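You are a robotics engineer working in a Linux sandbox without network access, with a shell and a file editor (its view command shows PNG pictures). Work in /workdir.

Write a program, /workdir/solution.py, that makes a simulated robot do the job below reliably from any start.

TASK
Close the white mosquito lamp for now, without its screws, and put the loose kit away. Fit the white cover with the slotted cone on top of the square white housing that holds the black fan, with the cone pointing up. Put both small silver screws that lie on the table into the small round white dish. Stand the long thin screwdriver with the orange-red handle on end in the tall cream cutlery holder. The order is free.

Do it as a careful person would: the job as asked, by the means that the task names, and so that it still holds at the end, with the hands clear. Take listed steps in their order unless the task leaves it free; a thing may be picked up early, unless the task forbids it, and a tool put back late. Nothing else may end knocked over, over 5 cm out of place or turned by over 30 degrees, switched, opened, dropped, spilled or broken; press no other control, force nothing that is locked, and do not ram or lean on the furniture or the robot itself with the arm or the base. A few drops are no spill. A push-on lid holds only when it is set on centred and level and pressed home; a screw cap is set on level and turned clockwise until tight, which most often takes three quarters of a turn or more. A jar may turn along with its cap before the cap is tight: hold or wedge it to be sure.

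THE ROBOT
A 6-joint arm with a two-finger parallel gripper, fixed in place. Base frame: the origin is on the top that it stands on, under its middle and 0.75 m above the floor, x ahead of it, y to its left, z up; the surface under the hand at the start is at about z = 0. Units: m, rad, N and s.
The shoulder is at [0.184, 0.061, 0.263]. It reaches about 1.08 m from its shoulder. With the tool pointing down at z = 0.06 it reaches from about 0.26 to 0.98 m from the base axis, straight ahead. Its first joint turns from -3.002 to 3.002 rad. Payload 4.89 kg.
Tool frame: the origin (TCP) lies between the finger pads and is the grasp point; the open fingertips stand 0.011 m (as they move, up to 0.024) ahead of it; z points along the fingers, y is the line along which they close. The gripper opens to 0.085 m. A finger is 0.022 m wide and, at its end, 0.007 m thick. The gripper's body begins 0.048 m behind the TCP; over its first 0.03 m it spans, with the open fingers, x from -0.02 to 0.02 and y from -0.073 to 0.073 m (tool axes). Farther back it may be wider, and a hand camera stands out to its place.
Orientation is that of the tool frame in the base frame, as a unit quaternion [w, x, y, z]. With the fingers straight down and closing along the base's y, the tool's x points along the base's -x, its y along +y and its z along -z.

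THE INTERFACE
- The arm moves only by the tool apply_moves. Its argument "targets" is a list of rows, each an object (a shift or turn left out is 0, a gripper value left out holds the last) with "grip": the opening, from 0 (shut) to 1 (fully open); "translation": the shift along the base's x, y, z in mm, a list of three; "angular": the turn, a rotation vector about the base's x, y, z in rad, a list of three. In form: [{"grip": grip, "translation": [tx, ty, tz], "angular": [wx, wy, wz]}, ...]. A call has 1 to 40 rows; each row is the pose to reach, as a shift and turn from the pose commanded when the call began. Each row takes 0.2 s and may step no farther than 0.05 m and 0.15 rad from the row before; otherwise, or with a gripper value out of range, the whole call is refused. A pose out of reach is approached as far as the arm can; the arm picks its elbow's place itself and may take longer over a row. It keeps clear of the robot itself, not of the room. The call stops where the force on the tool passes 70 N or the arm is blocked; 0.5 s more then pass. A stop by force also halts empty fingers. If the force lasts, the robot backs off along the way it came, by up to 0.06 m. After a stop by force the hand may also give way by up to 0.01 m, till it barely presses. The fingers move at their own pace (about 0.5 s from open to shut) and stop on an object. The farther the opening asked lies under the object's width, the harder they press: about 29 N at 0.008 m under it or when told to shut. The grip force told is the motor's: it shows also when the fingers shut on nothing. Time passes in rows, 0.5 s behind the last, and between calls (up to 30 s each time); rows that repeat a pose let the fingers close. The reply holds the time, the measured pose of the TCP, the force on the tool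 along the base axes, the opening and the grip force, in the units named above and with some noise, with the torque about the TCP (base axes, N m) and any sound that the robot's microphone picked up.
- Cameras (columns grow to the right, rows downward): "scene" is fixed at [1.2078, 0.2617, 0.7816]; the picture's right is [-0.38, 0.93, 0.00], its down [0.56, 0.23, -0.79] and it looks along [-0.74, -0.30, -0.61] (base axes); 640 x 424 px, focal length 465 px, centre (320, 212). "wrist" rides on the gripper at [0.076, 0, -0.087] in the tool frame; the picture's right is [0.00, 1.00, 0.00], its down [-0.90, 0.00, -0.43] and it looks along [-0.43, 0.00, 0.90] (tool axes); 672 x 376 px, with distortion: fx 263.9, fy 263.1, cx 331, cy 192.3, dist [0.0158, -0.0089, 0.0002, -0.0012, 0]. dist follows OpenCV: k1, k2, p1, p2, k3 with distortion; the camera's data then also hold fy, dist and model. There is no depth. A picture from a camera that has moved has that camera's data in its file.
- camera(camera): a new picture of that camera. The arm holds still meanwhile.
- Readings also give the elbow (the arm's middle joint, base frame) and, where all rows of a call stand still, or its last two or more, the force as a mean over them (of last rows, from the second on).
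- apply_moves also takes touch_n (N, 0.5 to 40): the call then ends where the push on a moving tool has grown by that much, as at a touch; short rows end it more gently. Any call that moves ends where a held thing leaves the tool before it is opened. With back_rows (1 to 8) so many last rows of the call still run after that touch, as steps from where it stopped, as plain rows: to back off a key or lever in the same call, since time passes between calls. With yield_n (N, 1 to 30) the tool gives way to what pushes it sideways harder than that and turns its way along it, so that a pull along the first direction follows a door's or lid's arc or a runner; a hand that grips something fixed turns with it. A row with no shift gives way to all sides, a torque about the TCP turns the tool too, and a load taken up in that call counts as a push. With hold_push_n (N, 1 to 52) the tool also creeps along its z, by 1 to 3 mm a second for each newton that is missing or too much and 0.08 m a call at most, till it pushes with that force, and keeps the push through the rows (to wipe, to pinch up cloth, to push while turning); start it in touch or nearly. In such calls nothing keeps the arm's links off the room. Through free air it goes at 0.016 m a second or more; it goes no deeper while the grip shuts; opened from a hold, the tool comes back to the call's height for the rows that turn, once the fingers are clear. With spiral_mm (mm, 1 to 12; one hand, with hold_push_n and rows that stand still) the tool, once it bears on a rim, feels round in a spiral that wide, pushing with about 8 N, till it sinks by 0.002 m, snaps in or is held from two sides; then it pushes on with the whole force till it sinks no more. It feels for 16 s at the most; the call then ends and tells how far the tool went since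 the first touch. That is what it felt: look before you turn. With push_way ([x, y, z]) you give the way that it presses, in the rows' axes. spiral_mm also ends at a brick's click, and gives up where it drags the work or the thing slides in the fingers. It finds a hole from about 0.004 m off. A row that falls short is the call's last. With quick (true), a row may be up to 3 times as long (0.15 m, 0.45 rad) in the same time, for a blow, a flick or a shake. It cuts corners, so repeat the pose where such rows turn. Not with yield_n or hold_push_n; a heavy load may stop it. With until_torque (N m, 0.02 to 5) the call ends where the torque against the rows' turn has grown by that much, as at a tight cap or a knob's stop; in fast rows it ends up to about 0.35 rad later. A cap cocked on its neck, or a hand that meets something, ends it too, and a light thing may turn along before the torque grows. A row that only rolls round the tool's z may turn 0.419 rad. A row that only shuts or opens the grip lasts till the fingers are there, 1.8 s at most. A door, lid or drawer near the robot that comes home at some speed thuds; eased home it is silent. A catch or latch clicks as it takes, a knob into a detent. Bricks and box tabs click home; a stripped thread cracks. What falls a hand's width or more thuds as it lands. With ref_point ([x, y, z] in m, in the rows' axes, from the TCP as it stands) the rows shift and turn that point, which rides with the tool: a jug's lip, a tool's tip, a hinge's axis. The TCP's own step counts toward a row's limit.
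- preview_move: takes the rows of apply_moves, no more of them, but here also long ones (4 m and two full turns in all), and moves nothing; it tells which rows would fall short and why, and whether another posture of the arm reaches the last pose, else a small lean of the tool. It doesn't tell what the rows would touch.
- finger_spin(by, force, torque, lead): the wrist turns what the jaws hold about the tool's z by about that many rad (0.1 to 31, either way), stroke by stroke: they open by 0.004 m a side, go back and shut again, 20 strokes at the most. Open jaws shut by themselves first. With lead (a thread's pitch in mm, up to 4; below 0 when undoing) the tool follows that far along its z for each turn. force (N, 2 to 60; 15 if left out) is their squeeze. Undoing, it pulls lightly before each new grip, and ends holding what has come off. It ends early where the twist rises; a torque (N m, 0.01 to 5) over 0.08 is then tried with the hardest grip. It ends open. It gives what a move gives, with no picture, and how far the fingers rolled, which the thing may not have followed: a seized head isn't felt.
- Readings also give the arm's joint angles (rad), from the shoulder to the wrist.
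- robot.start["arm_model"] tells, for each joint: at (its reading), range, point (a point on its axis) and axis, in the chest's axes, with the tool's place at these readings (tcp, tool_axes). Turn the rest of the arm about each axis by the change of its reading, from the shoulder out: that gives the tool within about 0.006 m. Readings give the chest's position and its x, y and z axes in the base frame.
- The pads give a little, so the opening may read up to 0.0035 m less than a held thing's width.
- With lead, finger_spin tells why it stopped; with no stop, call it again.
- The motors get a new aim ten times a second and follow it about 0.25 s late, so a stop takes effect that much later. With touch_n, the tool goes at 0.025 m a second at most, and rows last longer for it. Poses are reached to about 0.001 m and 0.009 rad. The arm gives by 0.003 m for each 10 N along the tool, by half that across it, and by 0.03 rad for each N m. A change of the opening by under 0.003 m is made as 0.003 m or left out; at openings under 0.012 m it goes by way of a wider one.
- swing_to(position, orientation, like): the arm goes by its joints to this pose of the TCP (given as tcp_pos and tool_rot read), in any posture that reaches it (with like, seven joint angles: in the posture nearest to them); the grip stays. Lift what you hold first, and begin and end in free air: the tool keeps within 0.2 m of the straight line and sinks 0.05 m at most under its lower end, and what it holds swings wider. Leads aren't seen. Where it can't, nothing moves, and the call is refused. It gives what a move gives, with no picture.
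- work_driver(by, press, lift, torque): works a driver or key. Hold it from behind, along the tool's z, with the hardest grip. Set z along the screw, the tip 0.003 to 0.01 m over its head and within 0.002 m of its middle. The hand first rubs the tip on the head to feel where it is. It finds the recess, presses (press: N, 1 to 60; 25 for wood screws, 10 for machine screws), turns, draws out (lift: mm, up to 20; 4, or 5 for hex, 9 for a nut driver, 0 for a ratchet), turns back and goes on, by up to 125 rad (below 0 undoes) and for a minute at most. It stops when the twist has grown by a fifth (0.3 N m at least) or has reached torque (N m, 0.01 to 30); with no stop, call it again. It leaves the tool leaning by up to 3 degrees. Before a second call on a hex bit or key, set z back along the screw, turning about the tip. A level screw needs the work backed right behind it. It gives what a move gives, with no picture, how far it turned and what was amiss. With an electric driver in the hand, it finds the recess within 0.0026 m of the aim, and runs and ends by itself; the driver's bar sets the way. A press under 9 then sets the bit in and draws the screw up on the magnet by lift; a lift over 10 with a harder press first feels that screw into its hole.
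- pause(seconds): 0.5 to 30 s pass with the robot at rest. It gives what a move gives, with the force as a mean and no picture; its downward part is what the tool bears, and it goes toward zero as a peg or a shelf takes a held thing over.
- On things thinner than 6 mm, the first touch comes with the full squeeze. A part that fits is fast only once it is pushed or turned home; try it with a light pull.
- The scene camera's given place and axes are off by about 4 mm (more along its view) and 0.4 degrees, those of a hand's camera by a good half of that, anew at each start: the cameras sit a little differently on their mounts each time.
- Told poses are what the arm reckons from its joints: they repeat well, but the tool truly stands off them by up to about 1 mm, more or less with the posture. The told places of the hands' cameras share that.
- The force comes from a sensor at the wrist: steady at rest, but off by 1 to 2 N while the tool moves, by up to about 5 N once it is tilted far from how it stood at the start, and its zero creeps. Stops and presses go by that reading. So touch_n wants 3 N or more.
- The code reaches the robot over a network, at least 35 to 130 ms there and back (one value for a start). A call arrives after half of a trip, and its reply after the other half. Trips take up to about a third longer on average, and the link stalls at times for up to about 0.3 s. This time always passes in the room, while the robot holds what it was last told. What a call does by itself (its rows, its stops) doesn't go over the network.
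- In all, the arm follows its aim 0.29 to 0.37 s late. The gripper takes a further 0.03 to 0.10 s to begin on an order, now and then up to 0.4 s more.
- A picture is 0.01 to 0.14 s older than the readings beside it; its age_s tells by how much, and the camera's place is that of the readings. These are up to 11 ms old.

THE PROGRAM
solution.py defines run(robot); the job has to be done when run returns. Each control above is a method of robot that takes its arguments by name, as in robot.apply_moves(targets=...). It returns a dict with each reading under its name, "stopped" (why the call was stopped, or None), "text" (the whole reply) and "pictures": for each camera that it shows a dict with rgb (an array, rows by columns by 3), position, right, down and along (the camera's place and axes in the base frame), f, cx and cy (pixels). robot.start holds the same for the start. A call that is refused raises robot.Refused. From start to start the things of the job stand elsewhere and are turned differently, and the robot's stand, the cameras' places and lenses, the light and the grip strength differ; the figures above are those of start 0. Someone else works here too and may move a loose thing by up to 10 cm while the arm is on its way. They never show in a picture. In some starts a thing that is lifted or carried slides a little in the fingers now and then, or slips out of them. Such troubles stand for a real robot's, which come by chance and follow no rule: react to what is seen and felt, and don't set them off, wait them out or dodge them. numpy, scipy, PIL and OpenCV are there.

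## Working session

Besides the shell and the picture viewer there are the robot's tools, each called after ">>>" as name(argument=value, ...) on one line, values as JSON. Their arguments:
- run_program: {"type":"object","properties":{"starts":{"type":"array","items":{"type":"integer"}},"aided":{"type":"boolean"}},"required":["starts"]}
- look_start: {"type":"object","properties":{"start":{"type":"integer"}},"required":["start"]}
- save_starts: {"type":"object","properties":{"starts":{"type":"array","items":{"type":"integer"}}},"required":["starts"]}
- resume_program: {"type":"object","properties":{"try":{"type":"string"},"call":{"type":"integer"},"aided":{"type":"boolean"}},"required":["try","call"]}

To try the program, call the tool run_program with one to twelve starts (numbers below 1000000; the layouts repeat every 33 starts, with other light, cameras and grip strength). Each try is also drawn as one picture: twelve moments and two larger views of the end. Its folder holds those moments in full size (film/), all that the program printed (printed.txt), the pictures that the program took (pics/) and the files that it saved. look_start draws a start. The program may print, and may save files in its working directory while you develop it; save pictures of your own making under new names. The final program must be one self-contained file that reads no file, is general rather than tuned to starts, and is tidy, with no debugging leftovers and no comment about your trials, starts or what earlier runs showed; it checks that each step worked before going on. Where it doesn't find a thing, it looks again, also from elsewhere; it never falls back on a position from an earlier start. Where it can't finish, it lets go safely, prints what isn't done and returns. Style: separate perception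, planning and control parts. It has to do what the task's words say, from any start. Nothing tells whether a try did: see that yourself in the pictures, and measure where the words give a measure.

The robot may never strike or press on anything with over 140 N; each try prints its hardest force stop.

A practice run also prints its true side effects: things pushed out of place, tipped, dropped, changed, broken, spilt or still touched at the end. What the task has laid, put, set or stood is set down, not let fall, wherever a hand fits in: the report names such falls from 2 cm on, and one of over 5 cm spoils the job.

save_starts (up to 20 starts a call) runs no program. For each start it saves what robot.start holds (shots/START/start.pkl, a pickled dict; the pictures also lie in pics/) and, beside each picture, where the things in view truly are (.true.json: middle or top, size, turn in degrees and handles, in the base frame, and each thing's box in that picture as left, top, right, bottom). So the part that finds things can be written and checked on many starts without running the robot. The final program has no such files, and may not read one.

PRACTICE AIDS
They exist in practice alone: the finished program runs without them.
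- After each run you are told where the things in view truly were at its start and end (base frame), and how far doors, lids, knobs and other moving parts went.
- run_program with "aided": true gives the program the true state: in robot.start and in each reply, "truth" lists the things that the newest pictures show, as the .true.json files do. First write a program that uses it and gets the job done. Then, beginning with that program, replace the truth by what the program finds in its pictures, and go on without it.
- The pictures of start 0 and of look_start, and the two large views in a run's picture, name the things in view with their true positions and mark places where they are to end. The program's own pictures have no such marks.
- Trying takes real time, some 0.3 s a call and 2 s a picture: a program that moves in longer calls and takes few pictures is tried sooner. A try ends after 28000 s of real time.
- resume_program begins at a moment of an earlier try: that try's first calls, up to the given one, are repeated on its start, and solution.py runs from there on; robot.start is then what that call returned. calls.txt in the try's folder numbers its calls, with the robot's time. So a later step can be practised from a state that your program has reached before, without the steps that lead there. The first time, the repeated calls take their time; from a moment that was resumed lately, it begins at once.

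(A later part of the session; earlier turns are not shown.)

```bash
cd /workdir; ls; ls dev runs; cat dev/base.py; cat dev/geo.py; cat dev/mp.py
```

```text
dev
pics
runs
shots
solution.py
start0
dev:
base.py
geo.py
m1.png
m2.png
mont.py
mp.py
summ.py
z1.py
z2.py

runs:
003_start0
004_start0
005_start0
006_start0
007_start1
007_start13
007_start15
007_start20
007_start22
007_start24
007_start3
007_start5
007_start7
007_start9
008_start2
import numpy as np, cv2, pickle
from scipy.spatial.transform import Rotation as Rot
def quat2R(q): return Rot.from_quat([q[1],q[2],q[3],q[0]]).as_matrix()
DOWN=np.diag([-1.,1,-1])
def Rz(a): return Rot.from_rotvec([0,0,a]).as_matrix()
def Ry(a): return Rot.from_rotvec([0,a,0]).as_matrix()
def Rx(a): return Rot.from_rotvec([a,0,0]).as_matrix()
class Arm:
    def __init__(s,robot):
        s.r=robot; s.last=robot.start
        s.p=np.array(robot.start['tcp_pos']); s.R=quat2R(robot.start['tool_rot'])
    def go(s,p,R=None,grip=None,step=0.04,astep=0.12,hold=0,**kw):
        R=s.R if R is None else R
        d=np.array(p)-s.p; w=Rot.from_matrix(R@s.R.T).as_rotvec()
        n=max(1,int(np.ceil(max(np.linalg.norm(d)/step,np.linalg.norm(w)/astep))))
        rows=[]
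        for i in list(range(1,n+1))+[n]*hold:
            r={'translation':(d*i/n*1000).tolist(),'angular':(w*i/n).tolist()}
            if grip is not None: r['grip']=grip
            rows.append(r)
        s.last=s.r.apply_moves(targets=rows,**kw)
        s.p=np.array(p,float); s.R=R
        o=s.last
        print('go',np.round(p,4),'->',o['tcp_pos'],o['tool_rot'],'F',o['force'],'w',o['width'],o['grasp_force'],o['stopped'],list(o.get('pictures',{}).keys()))
        if o['stopped']:
            s.p=np.array(o['tcp_pos']); s.R=quat2R(o['tool_rot'])
        return o
    def cam_at(s,c,R):
        return np.array(c)-R@np.array([0.076,0,-0.087])
import numpy as np, cv2, json
from scipy.spatial.transform import Rotation as Rot
class View:
        s.img=cv2.imread(path); j=json.load(open(path[:-4]+'.json')); s.j=j
        R=np.array([j['right'],j['down'],j['along']]).T
        u,_,vt=np.linalg.svd(R); s.R0=u@vt; s.c0=np.array(j['position'])
        s.fx=j['f']; s.fy=j.get('fy',j['f']); s.cx=j['cx']; s.cy=j['cy']; s.d=np.array(j.get('dist',[0]*5),float)
        s.set(np.zeros(6))
    def set(s,e):
        s.c=s.c0+s.R0@e[:3]; s.R=s.R0@Rot.from_rotvec(e[3:]).as_matrix()
    def proj(s,P):
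        q=(np.asarray(P,float)-s.c)@s.R; x=q[...,0]/q[...,2]; y=q[...,1]/q[...,2]
        k1,k2,p1,p2,k3=s.d; r=x*x+y*y; g=1+k1*r+k2*r*r+k3*r**3
        return np.stack([s.fx*(x*g+2*p1*x*y+p2*(r+2*x*x))+s.cx, s.fy*(y*g+p1*(r+2*y*y)+2*p2*x*y)+s.cy],-1)
    def ray(s,uv):
        K=np.array([[s.fx,0,s.cx],[0,s.fy,s.cy],[0,0,1]])
        n=cv2.undistortPoints(np.array(uv,float).reshape(-1,1,2),K,s.d).reshape(-1,2)
        return np.c_[n,np.ones(len(n))]@s.R.T
    def at(s,uv,z):
        r=s.ray(uv); return s.c+r*((z-s.c[2])/r[:,2:3])
    def ortho(s,cx,cy,z,half,res):
        g=np.arange(-half,half,res); X,Y=np.meshgrid(cx+g,cy+g,indexing='ij')
        uv=s.proj(np.stack([X,Y,X*0+z],-1)).astype(np.float32)
        return cv2.remap(s.img,uv[...,0],uv[...,1],cv2.INTER_CUBIC)
import sys,numpy as np,cv2
out=sys.argv[1]; cols=int(sys.argv[2]); ims=[]
for f in sys.argv[3:]:
    im=cv2.imread(f); cv2.putText(im,f.split('/')[-1][:3]+' '+f.split('/')[1][:12],(5,20),0,0.6,(0,0,255),2); ims.append(im)
H=max(i.shape[0] for i in ims); W=max(i.shape[1] for i in ims)
ims=[cv2.copyMakeBorder(i,0,H-i.shape[0],0,W-i.shape[1],0) for i in ims]
while len(ims)%cols: ims.append(ims[0]*0)
cv2.imwrite(out,np.vstack([np.hstack(ims[i:i+cols]) for i in range(0,len(ims),cols)]))
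```

View /workdir/start0/pics/000_scene.png

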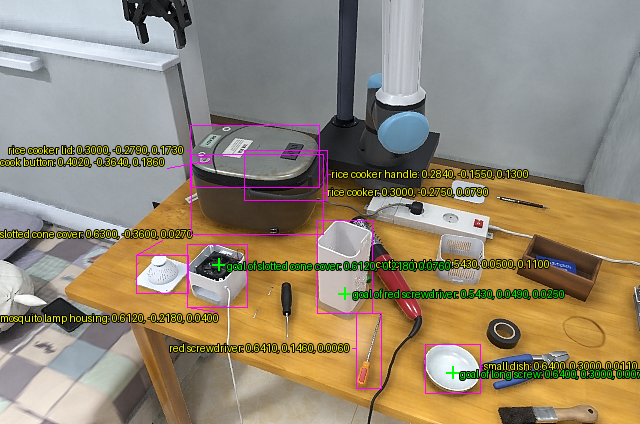

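```bash
cd /workdir; cat > dev/z3.py <<'E'
import pickle,numpy as np,cv2
h=pickle.load(open('runs/008_start2/hand.pkl','rb'))
ims=[]
for pic,p,q,w,j in h:
    print(p,q,w,j,pic['position'],pic['f'])
    ims.append(pic['rgb'][...,::-1])
ims.append(ims[0]*0)
cv2.imwrite('dev/m1.png',np.vstack([np.hstack(ims[i:i+3]) for i in (0,3)]))
L=pickle.load(open('runs/007_start5/log.pkl','rb'))
ims=[e['pic']['rgb'][...,::-1] for e in L if e['tag']=='survey']
cv2.imwrite('dev/m2.png',np.vstack([np.hstack(ims[i:i+2]) for i in (0,2,4,6)]))
print([e['tag'] for e in L])
print(L[0]['truth'])
E
python3 dev/z3.py; cat solution.py; ls runs/007_start5
```

```text
[0.8595, 0.05, 0.3299] [0.0, 0.0, 1.0, 0.0] 0.0172 [-0.105, 0.777, 0.0, 0.778, 1.555, 1.571, -0.105] [1.3747 0.045  0.5633] 482.9
[0.8595, 0.0499, 0.3299] [-0.001, -0.706, 0.708, 0.001] 0.0172 [-0.106, 0.778, 0.0, 0.773, 1.55, 1.571, -1.674] [1.3747 0.045  0.5633] 482.9
[0.8596, 0.0499, 0.3302] [0.0, 0.963, -0.269, 0.0] 0.0172 [-0.105, 0.777, 0.0, 0.778, 1.557, 1.571, -2.702] [1.3747 0.045  0.5633] 482.9
[0.8596, 0.0499, 0.3302] [0.0, 0.963, -0.269, 0.0] 0.0852 [-0.105, 0.777, 0.0, 0.778, 1.557, 1.571, -2.702] [1.3747 0.045  0.5633] 482.9
[0.8596, 0.0511, 0.33] [0.0, 0.996, -0.091, 0.0] 0.0852 [-0.105, 0.777, 0.0, 0.778, 1.557, 1.571, -3.063] [1.3747 0.045  0.5633] 482.9
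['survey', 'survey', 'survey', 'survey', 'survey', 'survey', 'survey', 'survey', 'calib', 'calib', 'calib', 'calib', 'screwsearch', 'screwnear', 'screwdown', 'screwheld', 'dishnear', 'dishnear', 'dishdone', 'screwsearch', 'screwnear', 'screwdown', 'screwheld', 'dishnear', 'dishnear', 'dishdone', 'screwsearch', 'screwnear', 'screwdown', 'screwheld', 'dishnear', 'dishnear', 'dishdone', 'screwsearch', 'coverfar', 'covernear', 'coverdown', 'coverheld', 'coverover', 'coverover2', 'coveron', 'coverdone', 'driverfar', 'drivernear', 'driverdown', 'driverheld', 'driverhigh', 'driververt', 'driverover', 'driverin', 'driverdone']
[{'name': 'slotted cone cover', 'centre': [0.67, -0.443, 0.027], 'size': [0.097, 0.097, 0.055], 'yaw': 114.0, 'tilt': 0, 'foot_top_z': [0.0, 0.055]}, {'name': 'mosquito lamp housing', 'centre': [0.612, -0.169, 0.04], 'size': [0.097, 0.097, 0.08], 'yaw': 87.0, 'tilt': 0, 'foot_top_z': [0.0, 0.08]}, {'name': 'long screw', 'centre': [0.58, -0.059, 0.002], 'size': [0.006, 0.006, 0.024], 'yaw': 90.0, 'tilt': 86, 'foot_top_z': [-0.002, 0.007]}, {'name': 'small dish', 'centre': [0.697, 0.324, 0.011], 'size': [0.1, 0.098, 0.023], 'yaw': 78.0, 'tilt': 0, 'foot_top_z': [0.0, 0.023]}, {'name': 'red screwdriver', 'centre': [0.641, 0.196, 0.006], 'size': [0.018, 0.016, 0.185], 'yaw': 94.0, 'tilt': 92, 'foot_top_z': [-0.006, 0.018]}, {'name': 'cutlery holder', 'centre': [0.543, 0.1, 0.11], 'size': [0.089, 0.092, 0.184], 'yaw': 81.0, 'tilt': 0, 'foot_top_z': [0.018, 0.202]}, {'name': 'cook button', 'centre': [0.402, -0.314, 0.186], 'handles': [[0.402, -0.314, 0.188]], 'moves': 'slides', 'axis': [0.0, 0.0, -1.0], 'now': -0.0, 'shut_open': [0.0, 0.002]}, {'name': 'warm button', 'centre': [0.382, -0.336, 0.186], 'handles': [[0.382, -0.336, 0.188]], 'moves': 'slides', 'axis':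 [0.0, 0.0, -1.0], 'now': -0.0, 'shut_open': [0.0, 0.002]}, {'name': 'rice cooker lid', 'centre': [0.3, -0.229, 0.173], 'handles': [[0.32, -0.391, 0.166]], 'moves': 'turns', 'axis': [-0.99, -0.12, 0.0], 'pivot': [0.28, -0.069, 0.162], 'now': 0.1, 'shut_open': [0.0, 88.0]}, {'name': 'fan rotor', 'centre': [0.611, -0.168, 0.066], 'moves': 'turns', 'axis': [0.0, 0.0, 1.0], 'pivot': [0.611, -0.168, 0.066], 'now': 5.0, 'shut_open': [0.0, 360.0]}, {'name': 'lamp fan', 'centre': [0.611, -0.168, 0.065], 'size': [0.065, 0.065, 0.018], 'yaw': 84.0, 'tilt': 0, 'foot_top_z': [0.056, 0.074]}, {'name': 'silica gel sachet', 'centre': [0.341, -0.424, 0.004], 'corners': [[0.318, -0.426, 0.007], [0.356, -0.441, 0.007], [0.364, -0.422, 0.001], [0.326, -0.407, 0.001]], 'top_z': 0.008}, {'name': 'fan lead', 'centre': [0.573, -0.14, 0.078], 'corners': [[0.559, -0.129, 0.085], [0.576, -0.168, 0.069], [0.577, -0.169, 0.067], [0.574, -0.122, 0.082]], 'top_z': 0.087}, {'name': 'rice cooker', 'centre': [0.299, -0.226, 0.079], 'size': [0.325, 0.254, 0.157], 'yaw': 97.0, 'tilt': 0, 'foot_top_z': [0.0, 0.157]}]
import numpy as np, cv2, pickle
from scipy.spatial.transform import Rotation as Rot
def quat2R(q): return Rot.from_quat([q[1],q[2],q[3],q[0]]).as_matrix()
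DOWN=np.diag([-1.,1,-1])
def Rz(a): return Rot.from_rotvec([0,0,a]).as_matrix()
def Ry(a): return Rot.from_rotvec([0,a,0]).as_matrix()
def Rx(a): return Rot.from_rotvec([a,0,0]).as_matrix()
class Arm:
    def __init__(s,robot):
        s.r=robot; s.last=robot.start
        s.p=np.array(robot.start['tcp_pos']); s.R=quat2R(robot.start['tool_rot'])
    def go(s,p,R=None,grip=None,step=0.04,astep=0.12,hold=0,**kw):
        R=s.R if R is None else R
        d=np.array(p)-s.p; w=Rot.from_matrix(R@s.R.T).as_rotvec()
        n=max(1,int(np.ceil(max(np.linalg.norm(d)/step,np.linalg.norm(w)/astep))))
        rows=[]
        for i in list(range(1,n+1))+[n]*hold:
            r={'translation':(d*i/n*1000).tolist(),'angular':(w*i/n).tolist()}
            if grip is not None: r['grip']=grip
            rows.append(r)
        s.last=s.r.apply_moves(targets=rows,**kw)
        s.p=np.array(p,float); s.R=R
        o=s.last
        pass
        if o['stopped']:
            s.p=np.array(o['tcp_pos']); s.R=quat2R(o['tool_rot'])
        return o
    def cam_at(s,c,R):
        return np.array(c)-R@np.array([0.076,0,-0.087])
def run(robot):
    a=Arm(robot); L=[]
    s=robot.start['pictures']['scene']
    for R,g in ((DOWN,0.2),(Rz(1.57)@DOWN,0.2),(Rz(2.6)@DOWN,0.2),(Rz(2.6)@DOWN,1),(Rz(-1.3)@DOWN,1)):
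        o=a.go([0.86,0.05,0.33],R,grip=g,hold=3); p=robot.camera(camera='scene'); L.append((p['pictures']['scene'],o['tcp_pos'],o['tool_rot'],o['width'],o['joint angles']))
    pickle.dump(L,open('hand.pkl','wb'))
    o=robot.preview_move(targets=[{'translation':[300,0,0]},{'translation':[0,0,0],'angular':[0,0,-3]}]); print(o)
calls.txt
film
film.png
log.pkl
pics
printed.txt
solution.py
```

View /workdir/dev/m1.png

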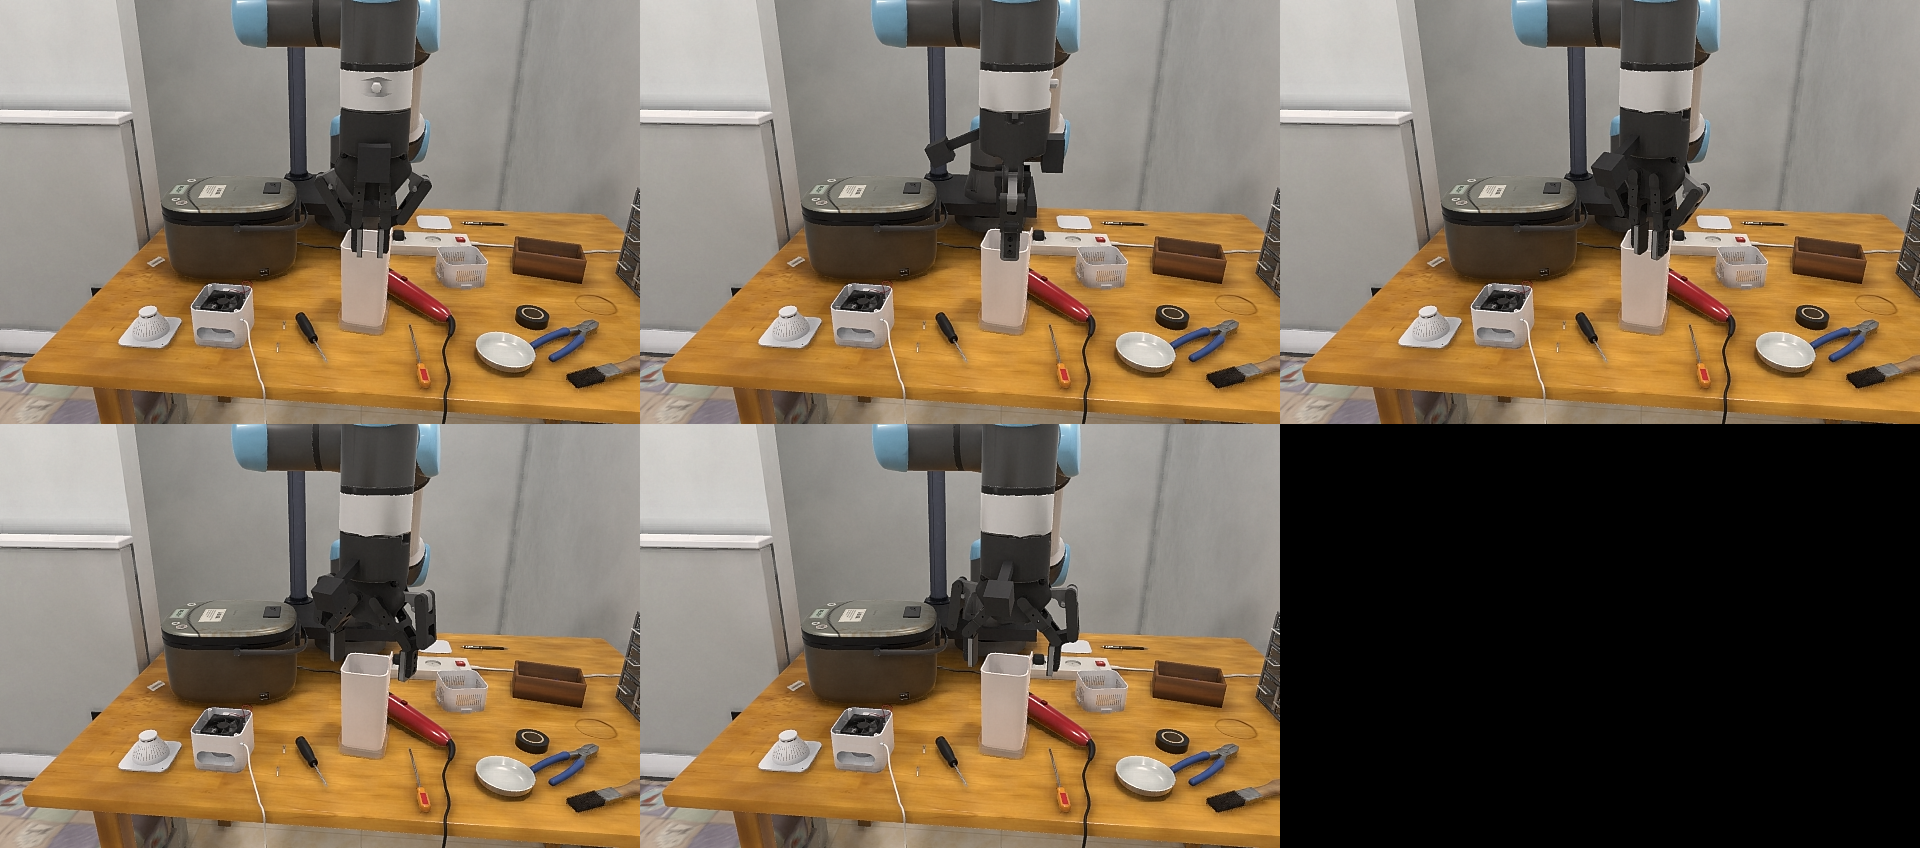

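View /workdir/dev/m2.png

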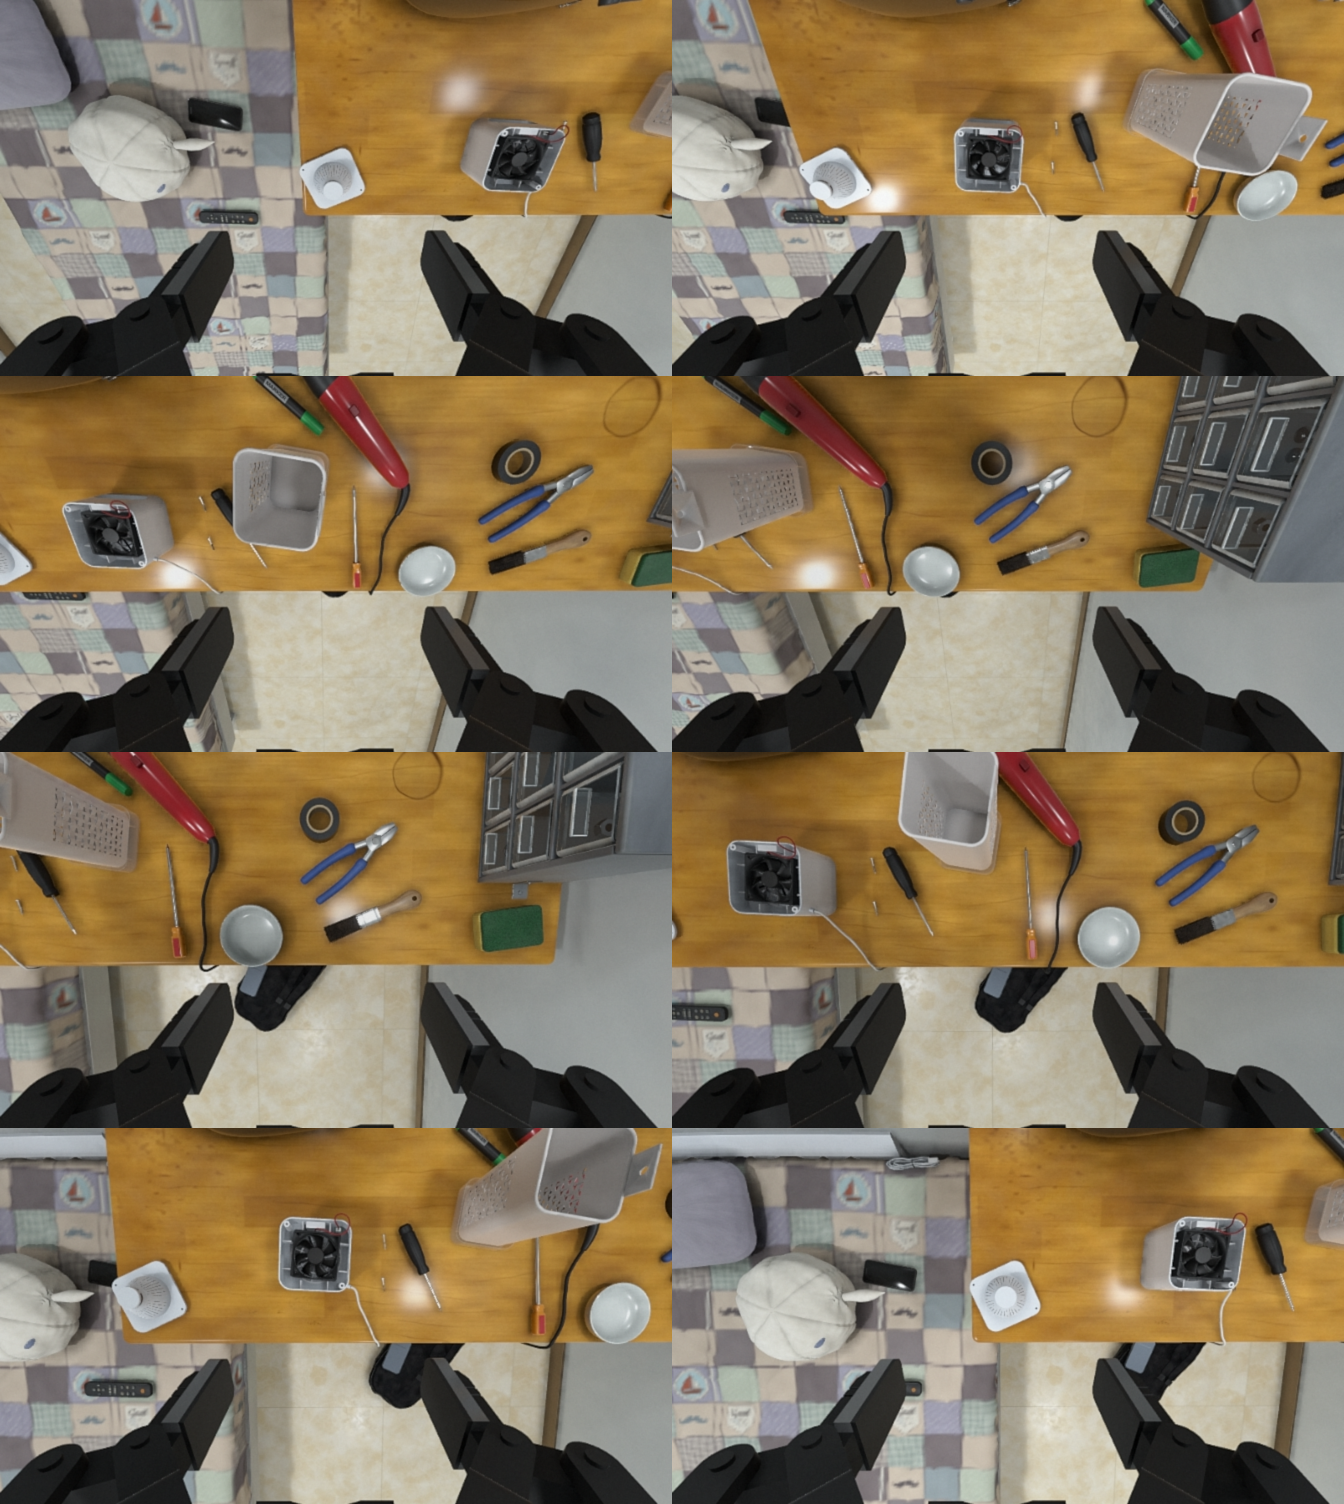

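```bash
cd /workdir; cat > dev/z3.py <<'E'
import pickle,numpy as np,cv2,sys
sys.path.insert(0,'dev')
from base import *
h=pickle.load(open('runs/008_start2/hand.pkl','rb'))
out=[]
for k in (0,1,4):
    pic,p,q,w,j=h[k]
    R=np.array([pic['right'],pic['down'],pic['along']]).T; c=np.array(pic['position'])
    res=0.0005
    ys=np.arange(-0.16,0.16,res); zs=np.arange(0.32,-0.05,-res)
    Y,Z=np.meshgrid(ys,zs)
    P=np.stack([Y*0+p[0],p[1]+Y,p[2]+Z],-1)
    Q=(P-c)@R
    u=(Q[...,0]/Q[...,2]*pic['f']+pic['cx']).astype('f4'); v=(Q[...,1]/Q[...,2]*pic['f']+pic['cy']).astype('f4')
    im=cv2.remap(np.ascontiguousarray(pic['rgb'][...,::-1]),u,v,cv2.INTER_CUBIC)
    im=np.clip(im.astype(float)**0.6*9,0,255).astype('u1')
    for y in np.arange(-0.14,0.15,0.02):
        x=int(round((y+0.16)/res)); cv2.line(im,(x,0),(x,im.shape[0]),(0,0,255) if abs(y)<1e-6 else (0,200,0),1); cv2.putText(im,'%d'%round(y*1000),(x-10,12),0,0.35,(255,0,0))
    for z in np.arange(-0.04,0.32,0.02):
        y=int(round((0.32-z)/res)); cv2.line(im,(0,y),(im.shape[1],y),(0,0,255) if abs(z)<1e-6 else (0,200,0),1); cv2.putText(im,'%d'%round(z*1000),(0,y),0,0.35,(255,0,0))
    out.append(im)
cv2.imwrite('dev/m1.png',np.hstack(out))
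E
python3 dev/z3.py
```

```text
(no output)
```

View /workdir/dev/m1.png

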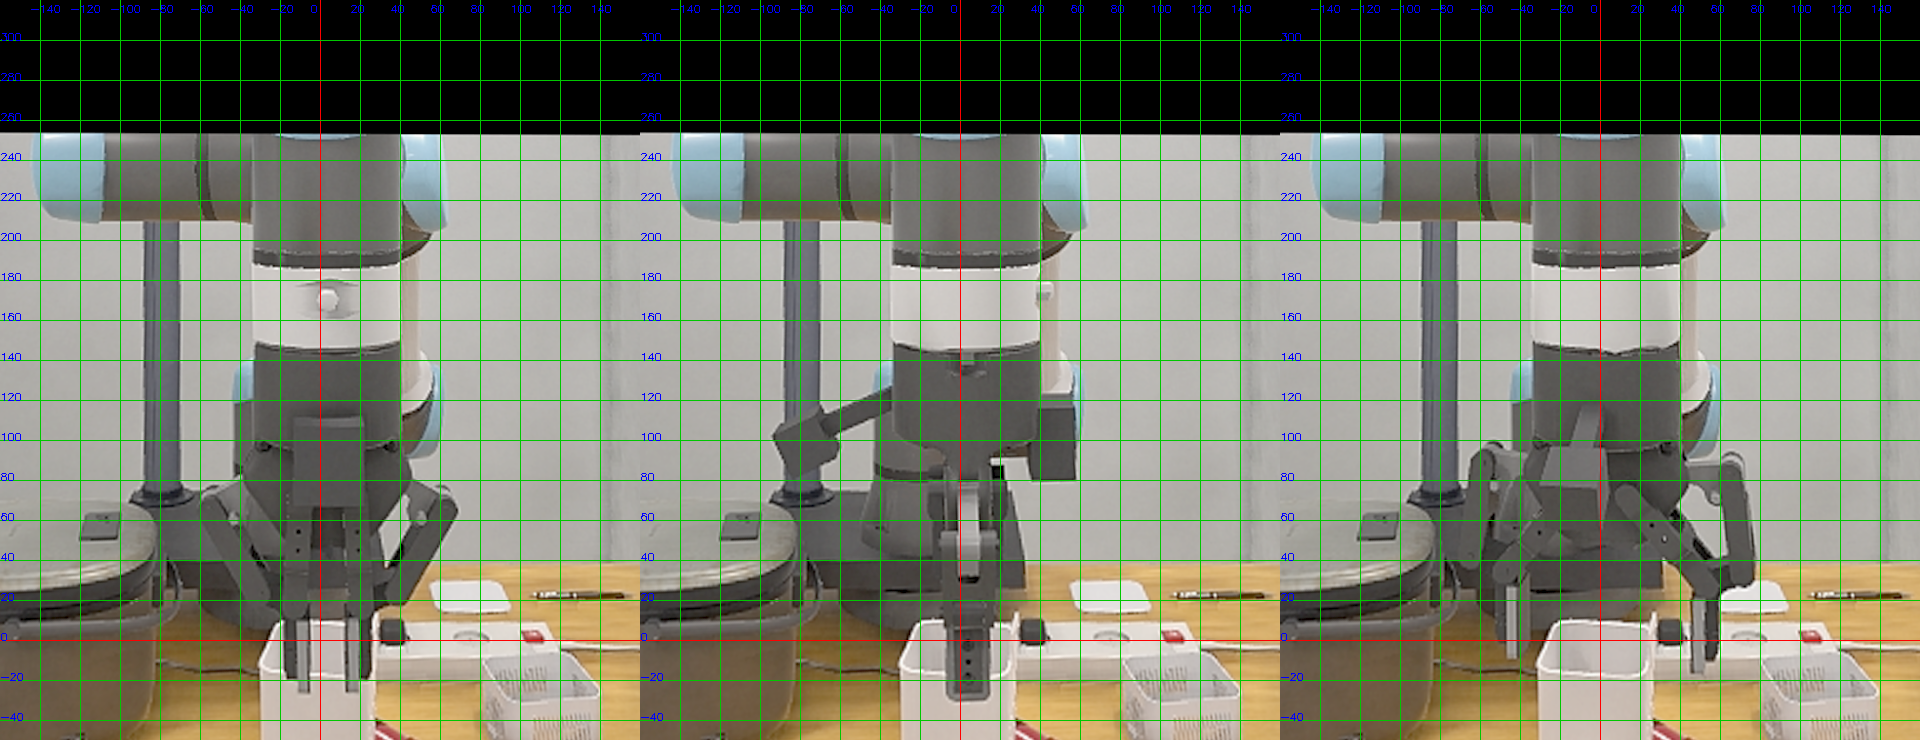

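```bash
cd /workdir
cat runs/007_start5/printed.txt | cut -c1-200 | head -40; cat > dev/tags.py <<'E'
import pickle,numpy as np,cv2,sys
# usage: tags.py out cols run1,run2 tag1,tag2
out,cols=sys.argv[1],int(sys.argv[2]); ims=[]
for r in sys.argv[3].split(','):
    L=pickle.load(open('runs/%s/log.pkl'%r,'rb'))
    for i,e in enumerate(L):
        if e['tag'] in sys.argv[4].split(','):
            im=np.ascontiguousarray(e['pic']['rgb'][...,::-1]); cv2.putText(im,'%s %d %s'%(r,i,e['tag']),(5,16),0,0.5,(0,0,255),1); ims.append(im)
H=max(i.shape[0] for i in ims); W=max(i.shape[1] for i in ims)
ims=[cv2.copyMakeBorder(i,0,H-i.shape[0],0,W-i.shape[1],0) for i in ims]
while len(ims)%cols: ims.append(ims[0]*0)
cv2.imwrite(out,np.vstack([np.hstack(ims[i:i+cols]) for i in range(0,len(ims),cols)]))
E
python3 dev/tags.py dev/m1.png 3 007_start22 driverfar,drivernear,driverdown,driverheld,driverhigh,driververt,driverover,driverin,driverdone; python3 dev/tags.py dev/m2.png 3 007_start22 calib,coverfar,covernear,coverdown,coverheld,coverover,coverover2,coveron,coverdone
```

```text
go [ 0.56 -0.45  0.36] -> [0.5598, -0.4502, 0.36] [0.0, 0.0, 1.0, 0.001] F [-0.3, 1.0, 0.5] w 0.0851 0.1 None []
go [ 0.56 -0.15  0.36] -> [0.5598, -0.1503, 0.3601] [0.001, 0.0, 1.0, -0.002] F [-0.2, 0.1, -0.1] w 0.0851 0.1 None []
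go [0.56 0.15 0.36] -> [0.5604, 0.1494, 0.3597] [0.001, 0.0, 1.0, 0.0] F [0.0, 0.2, 0.5] w 0.0851 0.1 None []
go [0.56 0.45 0.36] -> [0.5597, 0.4495, 0.36] [0.0, 0.0, 1.0, -0.001] F [0.2, 0.1, 0.8] w 0.0851 0.0 None []
go [0.7506 0.45   0.3386] -> [0.7028, 0.4483, 0.3443] [-0.164, 0.0, 0.987, 0.002] F [-1.2, 2.2, 1.5] w 0.0851 0.0 None []
go [0.7506 0.15   0.3386] -> [0.7012, 0.1493, 0.3437] [-0.166, 0.0, 0.986, 0.0] F [-0.4, 2.8, 1.0] w 0.0851 0.0 None []
go [ 0.7506 -0.15    0.3386] -> [0.7013, -0.1505, 0.3433] [-0.166, 0.0, 0.986, 0.001] F [-0.4, 2.7, 0.4] w 0.0851 0.1 None []
go [ 0.7506 -0.45    0.3386] -> [0.7015, -0.4509, 0.3432] [-0.165, 0.0, 0.986, 0.001] F [-1.0, 3.2, 1.1] w 0.0851 0.0 None []
go [ 0.612 -0.169  0.25 ] -> [0.5631, -0.1695, 0.255] [0.058, 0.002, 0.998, 0.003] F [0.6, -0.3, 0.3] w 0.0851 0.1 None []
go [ 0.612 -0.169  0.16 ] -> [0.5632, -0.1691, 0.1648] [0.057, 0.002, 0.998, 0.001] F [0.5, -0.3, 0.4] w 0.0851 0.1 None []
    calib mosquito lamp housing [0.612, -0.169, 0.04] 87.0 0
go [ 0.612 -0.169  0.25 ] -> [0.5635, -0.1693, 0.2549] [0.046, -0.602, 0.796, 0.034] F [-0.1, 0.8, -0.4] w 0.0851 0.0 None []
go [ 0.612 -0.169  0.16 ] -> [0.5633, -0.1693, 0.1651] [0.045, -0.604, 0.795, 0.037] F [0.6, 0.5, 0.5] w 0.0851 0.1 None []
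    calib mosquito lamp housing [0.612, -0.169, 0.04] 87.0 0
go [ 0.612 -0.169  0.25 ] -> [0.5633, -0.1694, 0.2549] [0.048, 0.605, 0.794, -0.033] F [-0.1, -0.3, 0.2] w 0.0851 0.0 None []
go [ 0.612 -0.169  0.16 ] -> [0.5628, -0.1692, 0.1652] [0.047, 0.604, 0.795, -0.032] F [0.2, -0.3, 0.4] w 0.0851 0.0 None []
    calib mosquito lamp housing [0.612, -0.169, 0.04] 87.0 0
go [ 0.612 -0.169  0.25 ] -> [0.5632, -0.1693, 0.255] [0.023, 0.931, 0.361, -0.052] F [-0.4, 1.0, 0.5] w 0.0851 0.1 None []
go [ 0.612 -0.169  0.16 ] -> [0.5622, -0.1691, 0.1647] [0.022, 0.93, 0.362, -0.052] F [-0.2, 1.2, 0.3] w 0.0851 0.0 None []
    calib mosquito lamp housing [0.612, -0.169, 0.04] 87.0 0
go [ 0.612 -0.169  0.3  ] -> [0.5632, -0.1696, 0.3048] [0.023, 0.931, 0.362, -0.051] F [0.4, 1.0, -0.1] w 0.0851 0.0 None []
go [ 0.62  -0.059  0.3  ] -> [0.5707, -0.0594, 0.3045] [0.057, 0.0, 0.998, 0.0] F [0.7, 0.1, 0.3] w 0.0173 0.1 None []
go [ 0.62  -0.059  0.15 ] -> [0.5707, -0.059, 0.1546] [0.057, 0.0, 0.998, 0.0] F [0.9, 0.1, 0.9] w 0.0173 0.1 None []
    screwsearch long screw [0.58, -0.059, 0.002] 90.0 86
    screwsearch long screw [0.65, -0.059, 0.002] 90.0 86
go [ 0.58  -0.059  0.06 ] -> [0.531, -0.0598, 0.065] [0.057, 0.0, 0.998, 0.0] F [0.7, 0.3, -0.7] w 0.0173 0.1 None []
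    screwnear long screw [0.58, -0.059, 0.002] 90.0 86
    screwnear long screw [0.65, -0.059, 0.002] 90.0 86
go [ 0.578 -0.059  0.035] -> [0.5289, -0.0599, 0.0404] [0.057, 0.0, 0.998, 0.0] F [0.2, -0.9, 0.2] w 0.0173 0.0 None []
go [ 0.578 -0.059  0.02 ] -> [0.5289, -0.0598, 0.0256] [0.057, 0.0, 0.998, 0.0] F [0.6, -0.1, 0.9] w 0.0173 0.0 stopped in row 8: the force on the tool changed by as much as was asked; the commanded p
    screwdown long screw [0.58, -0.059, 0.002] 90.0 86
    screwdown long screw [0.65, -0.059, 0.002] 90.0 86
go [ 0.5289 -0.0598  0.0256] -> [0.5289, -0.0598, 0.0256] [0.057, 0.0, 0.998, 0.0] F [0.9, -0.2, 0.2] w 0.0 27.7 None []
go [ 0.5289 -0.0598  0.0656] -> [0.5287, -0.0592, 0.0653] [0.057, 0.001, 0.998, 0.0] F [-0.2, -0.5, 0.3] w 0.0 27.7 None []
go [ 0.65  -0.059  0.12 ] -> [0.6501, -0.0587, 0.1195] [0.057, 0.0, 0.998, 0.0] F [0.5, -0.4, -0.4] w 0.0 28.0 None []
go [ 0.65  -0.059  0.12 ] -> [0.6503, -0.0588, 0.1197] [0.002, 0.949, 0.315, -0.002] F [-0.1, 0.7, 0.5] w 0.0 27.7 None []
go [ 0.67  -0.059  0.08 ] -> [0.6703, -0.0587, 0.0801] [0.001, 0.949, 0.316, -0.003] F [1.0, 0.2, 0.6] w 0.0 27.4 None []
go [0.67  0.224 0.08 ] -> [0.6699, 0.2244, 0.0799] [0.002, 0.949, 0.315, -0.002] F [0.3, 0.1, -0.1] w 0.0 27.7 None []
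go [0.697 0.324 0.07 ] -> [0.6966, 0.3244, 0.0704] [0.002, 0.949, 0.316, -0.001] F [0.5, 0.0, 0.4] w 0.0 27.5 None []
    dishnear small dish [0.697, 0.324, 0.011] 78.0 0
```

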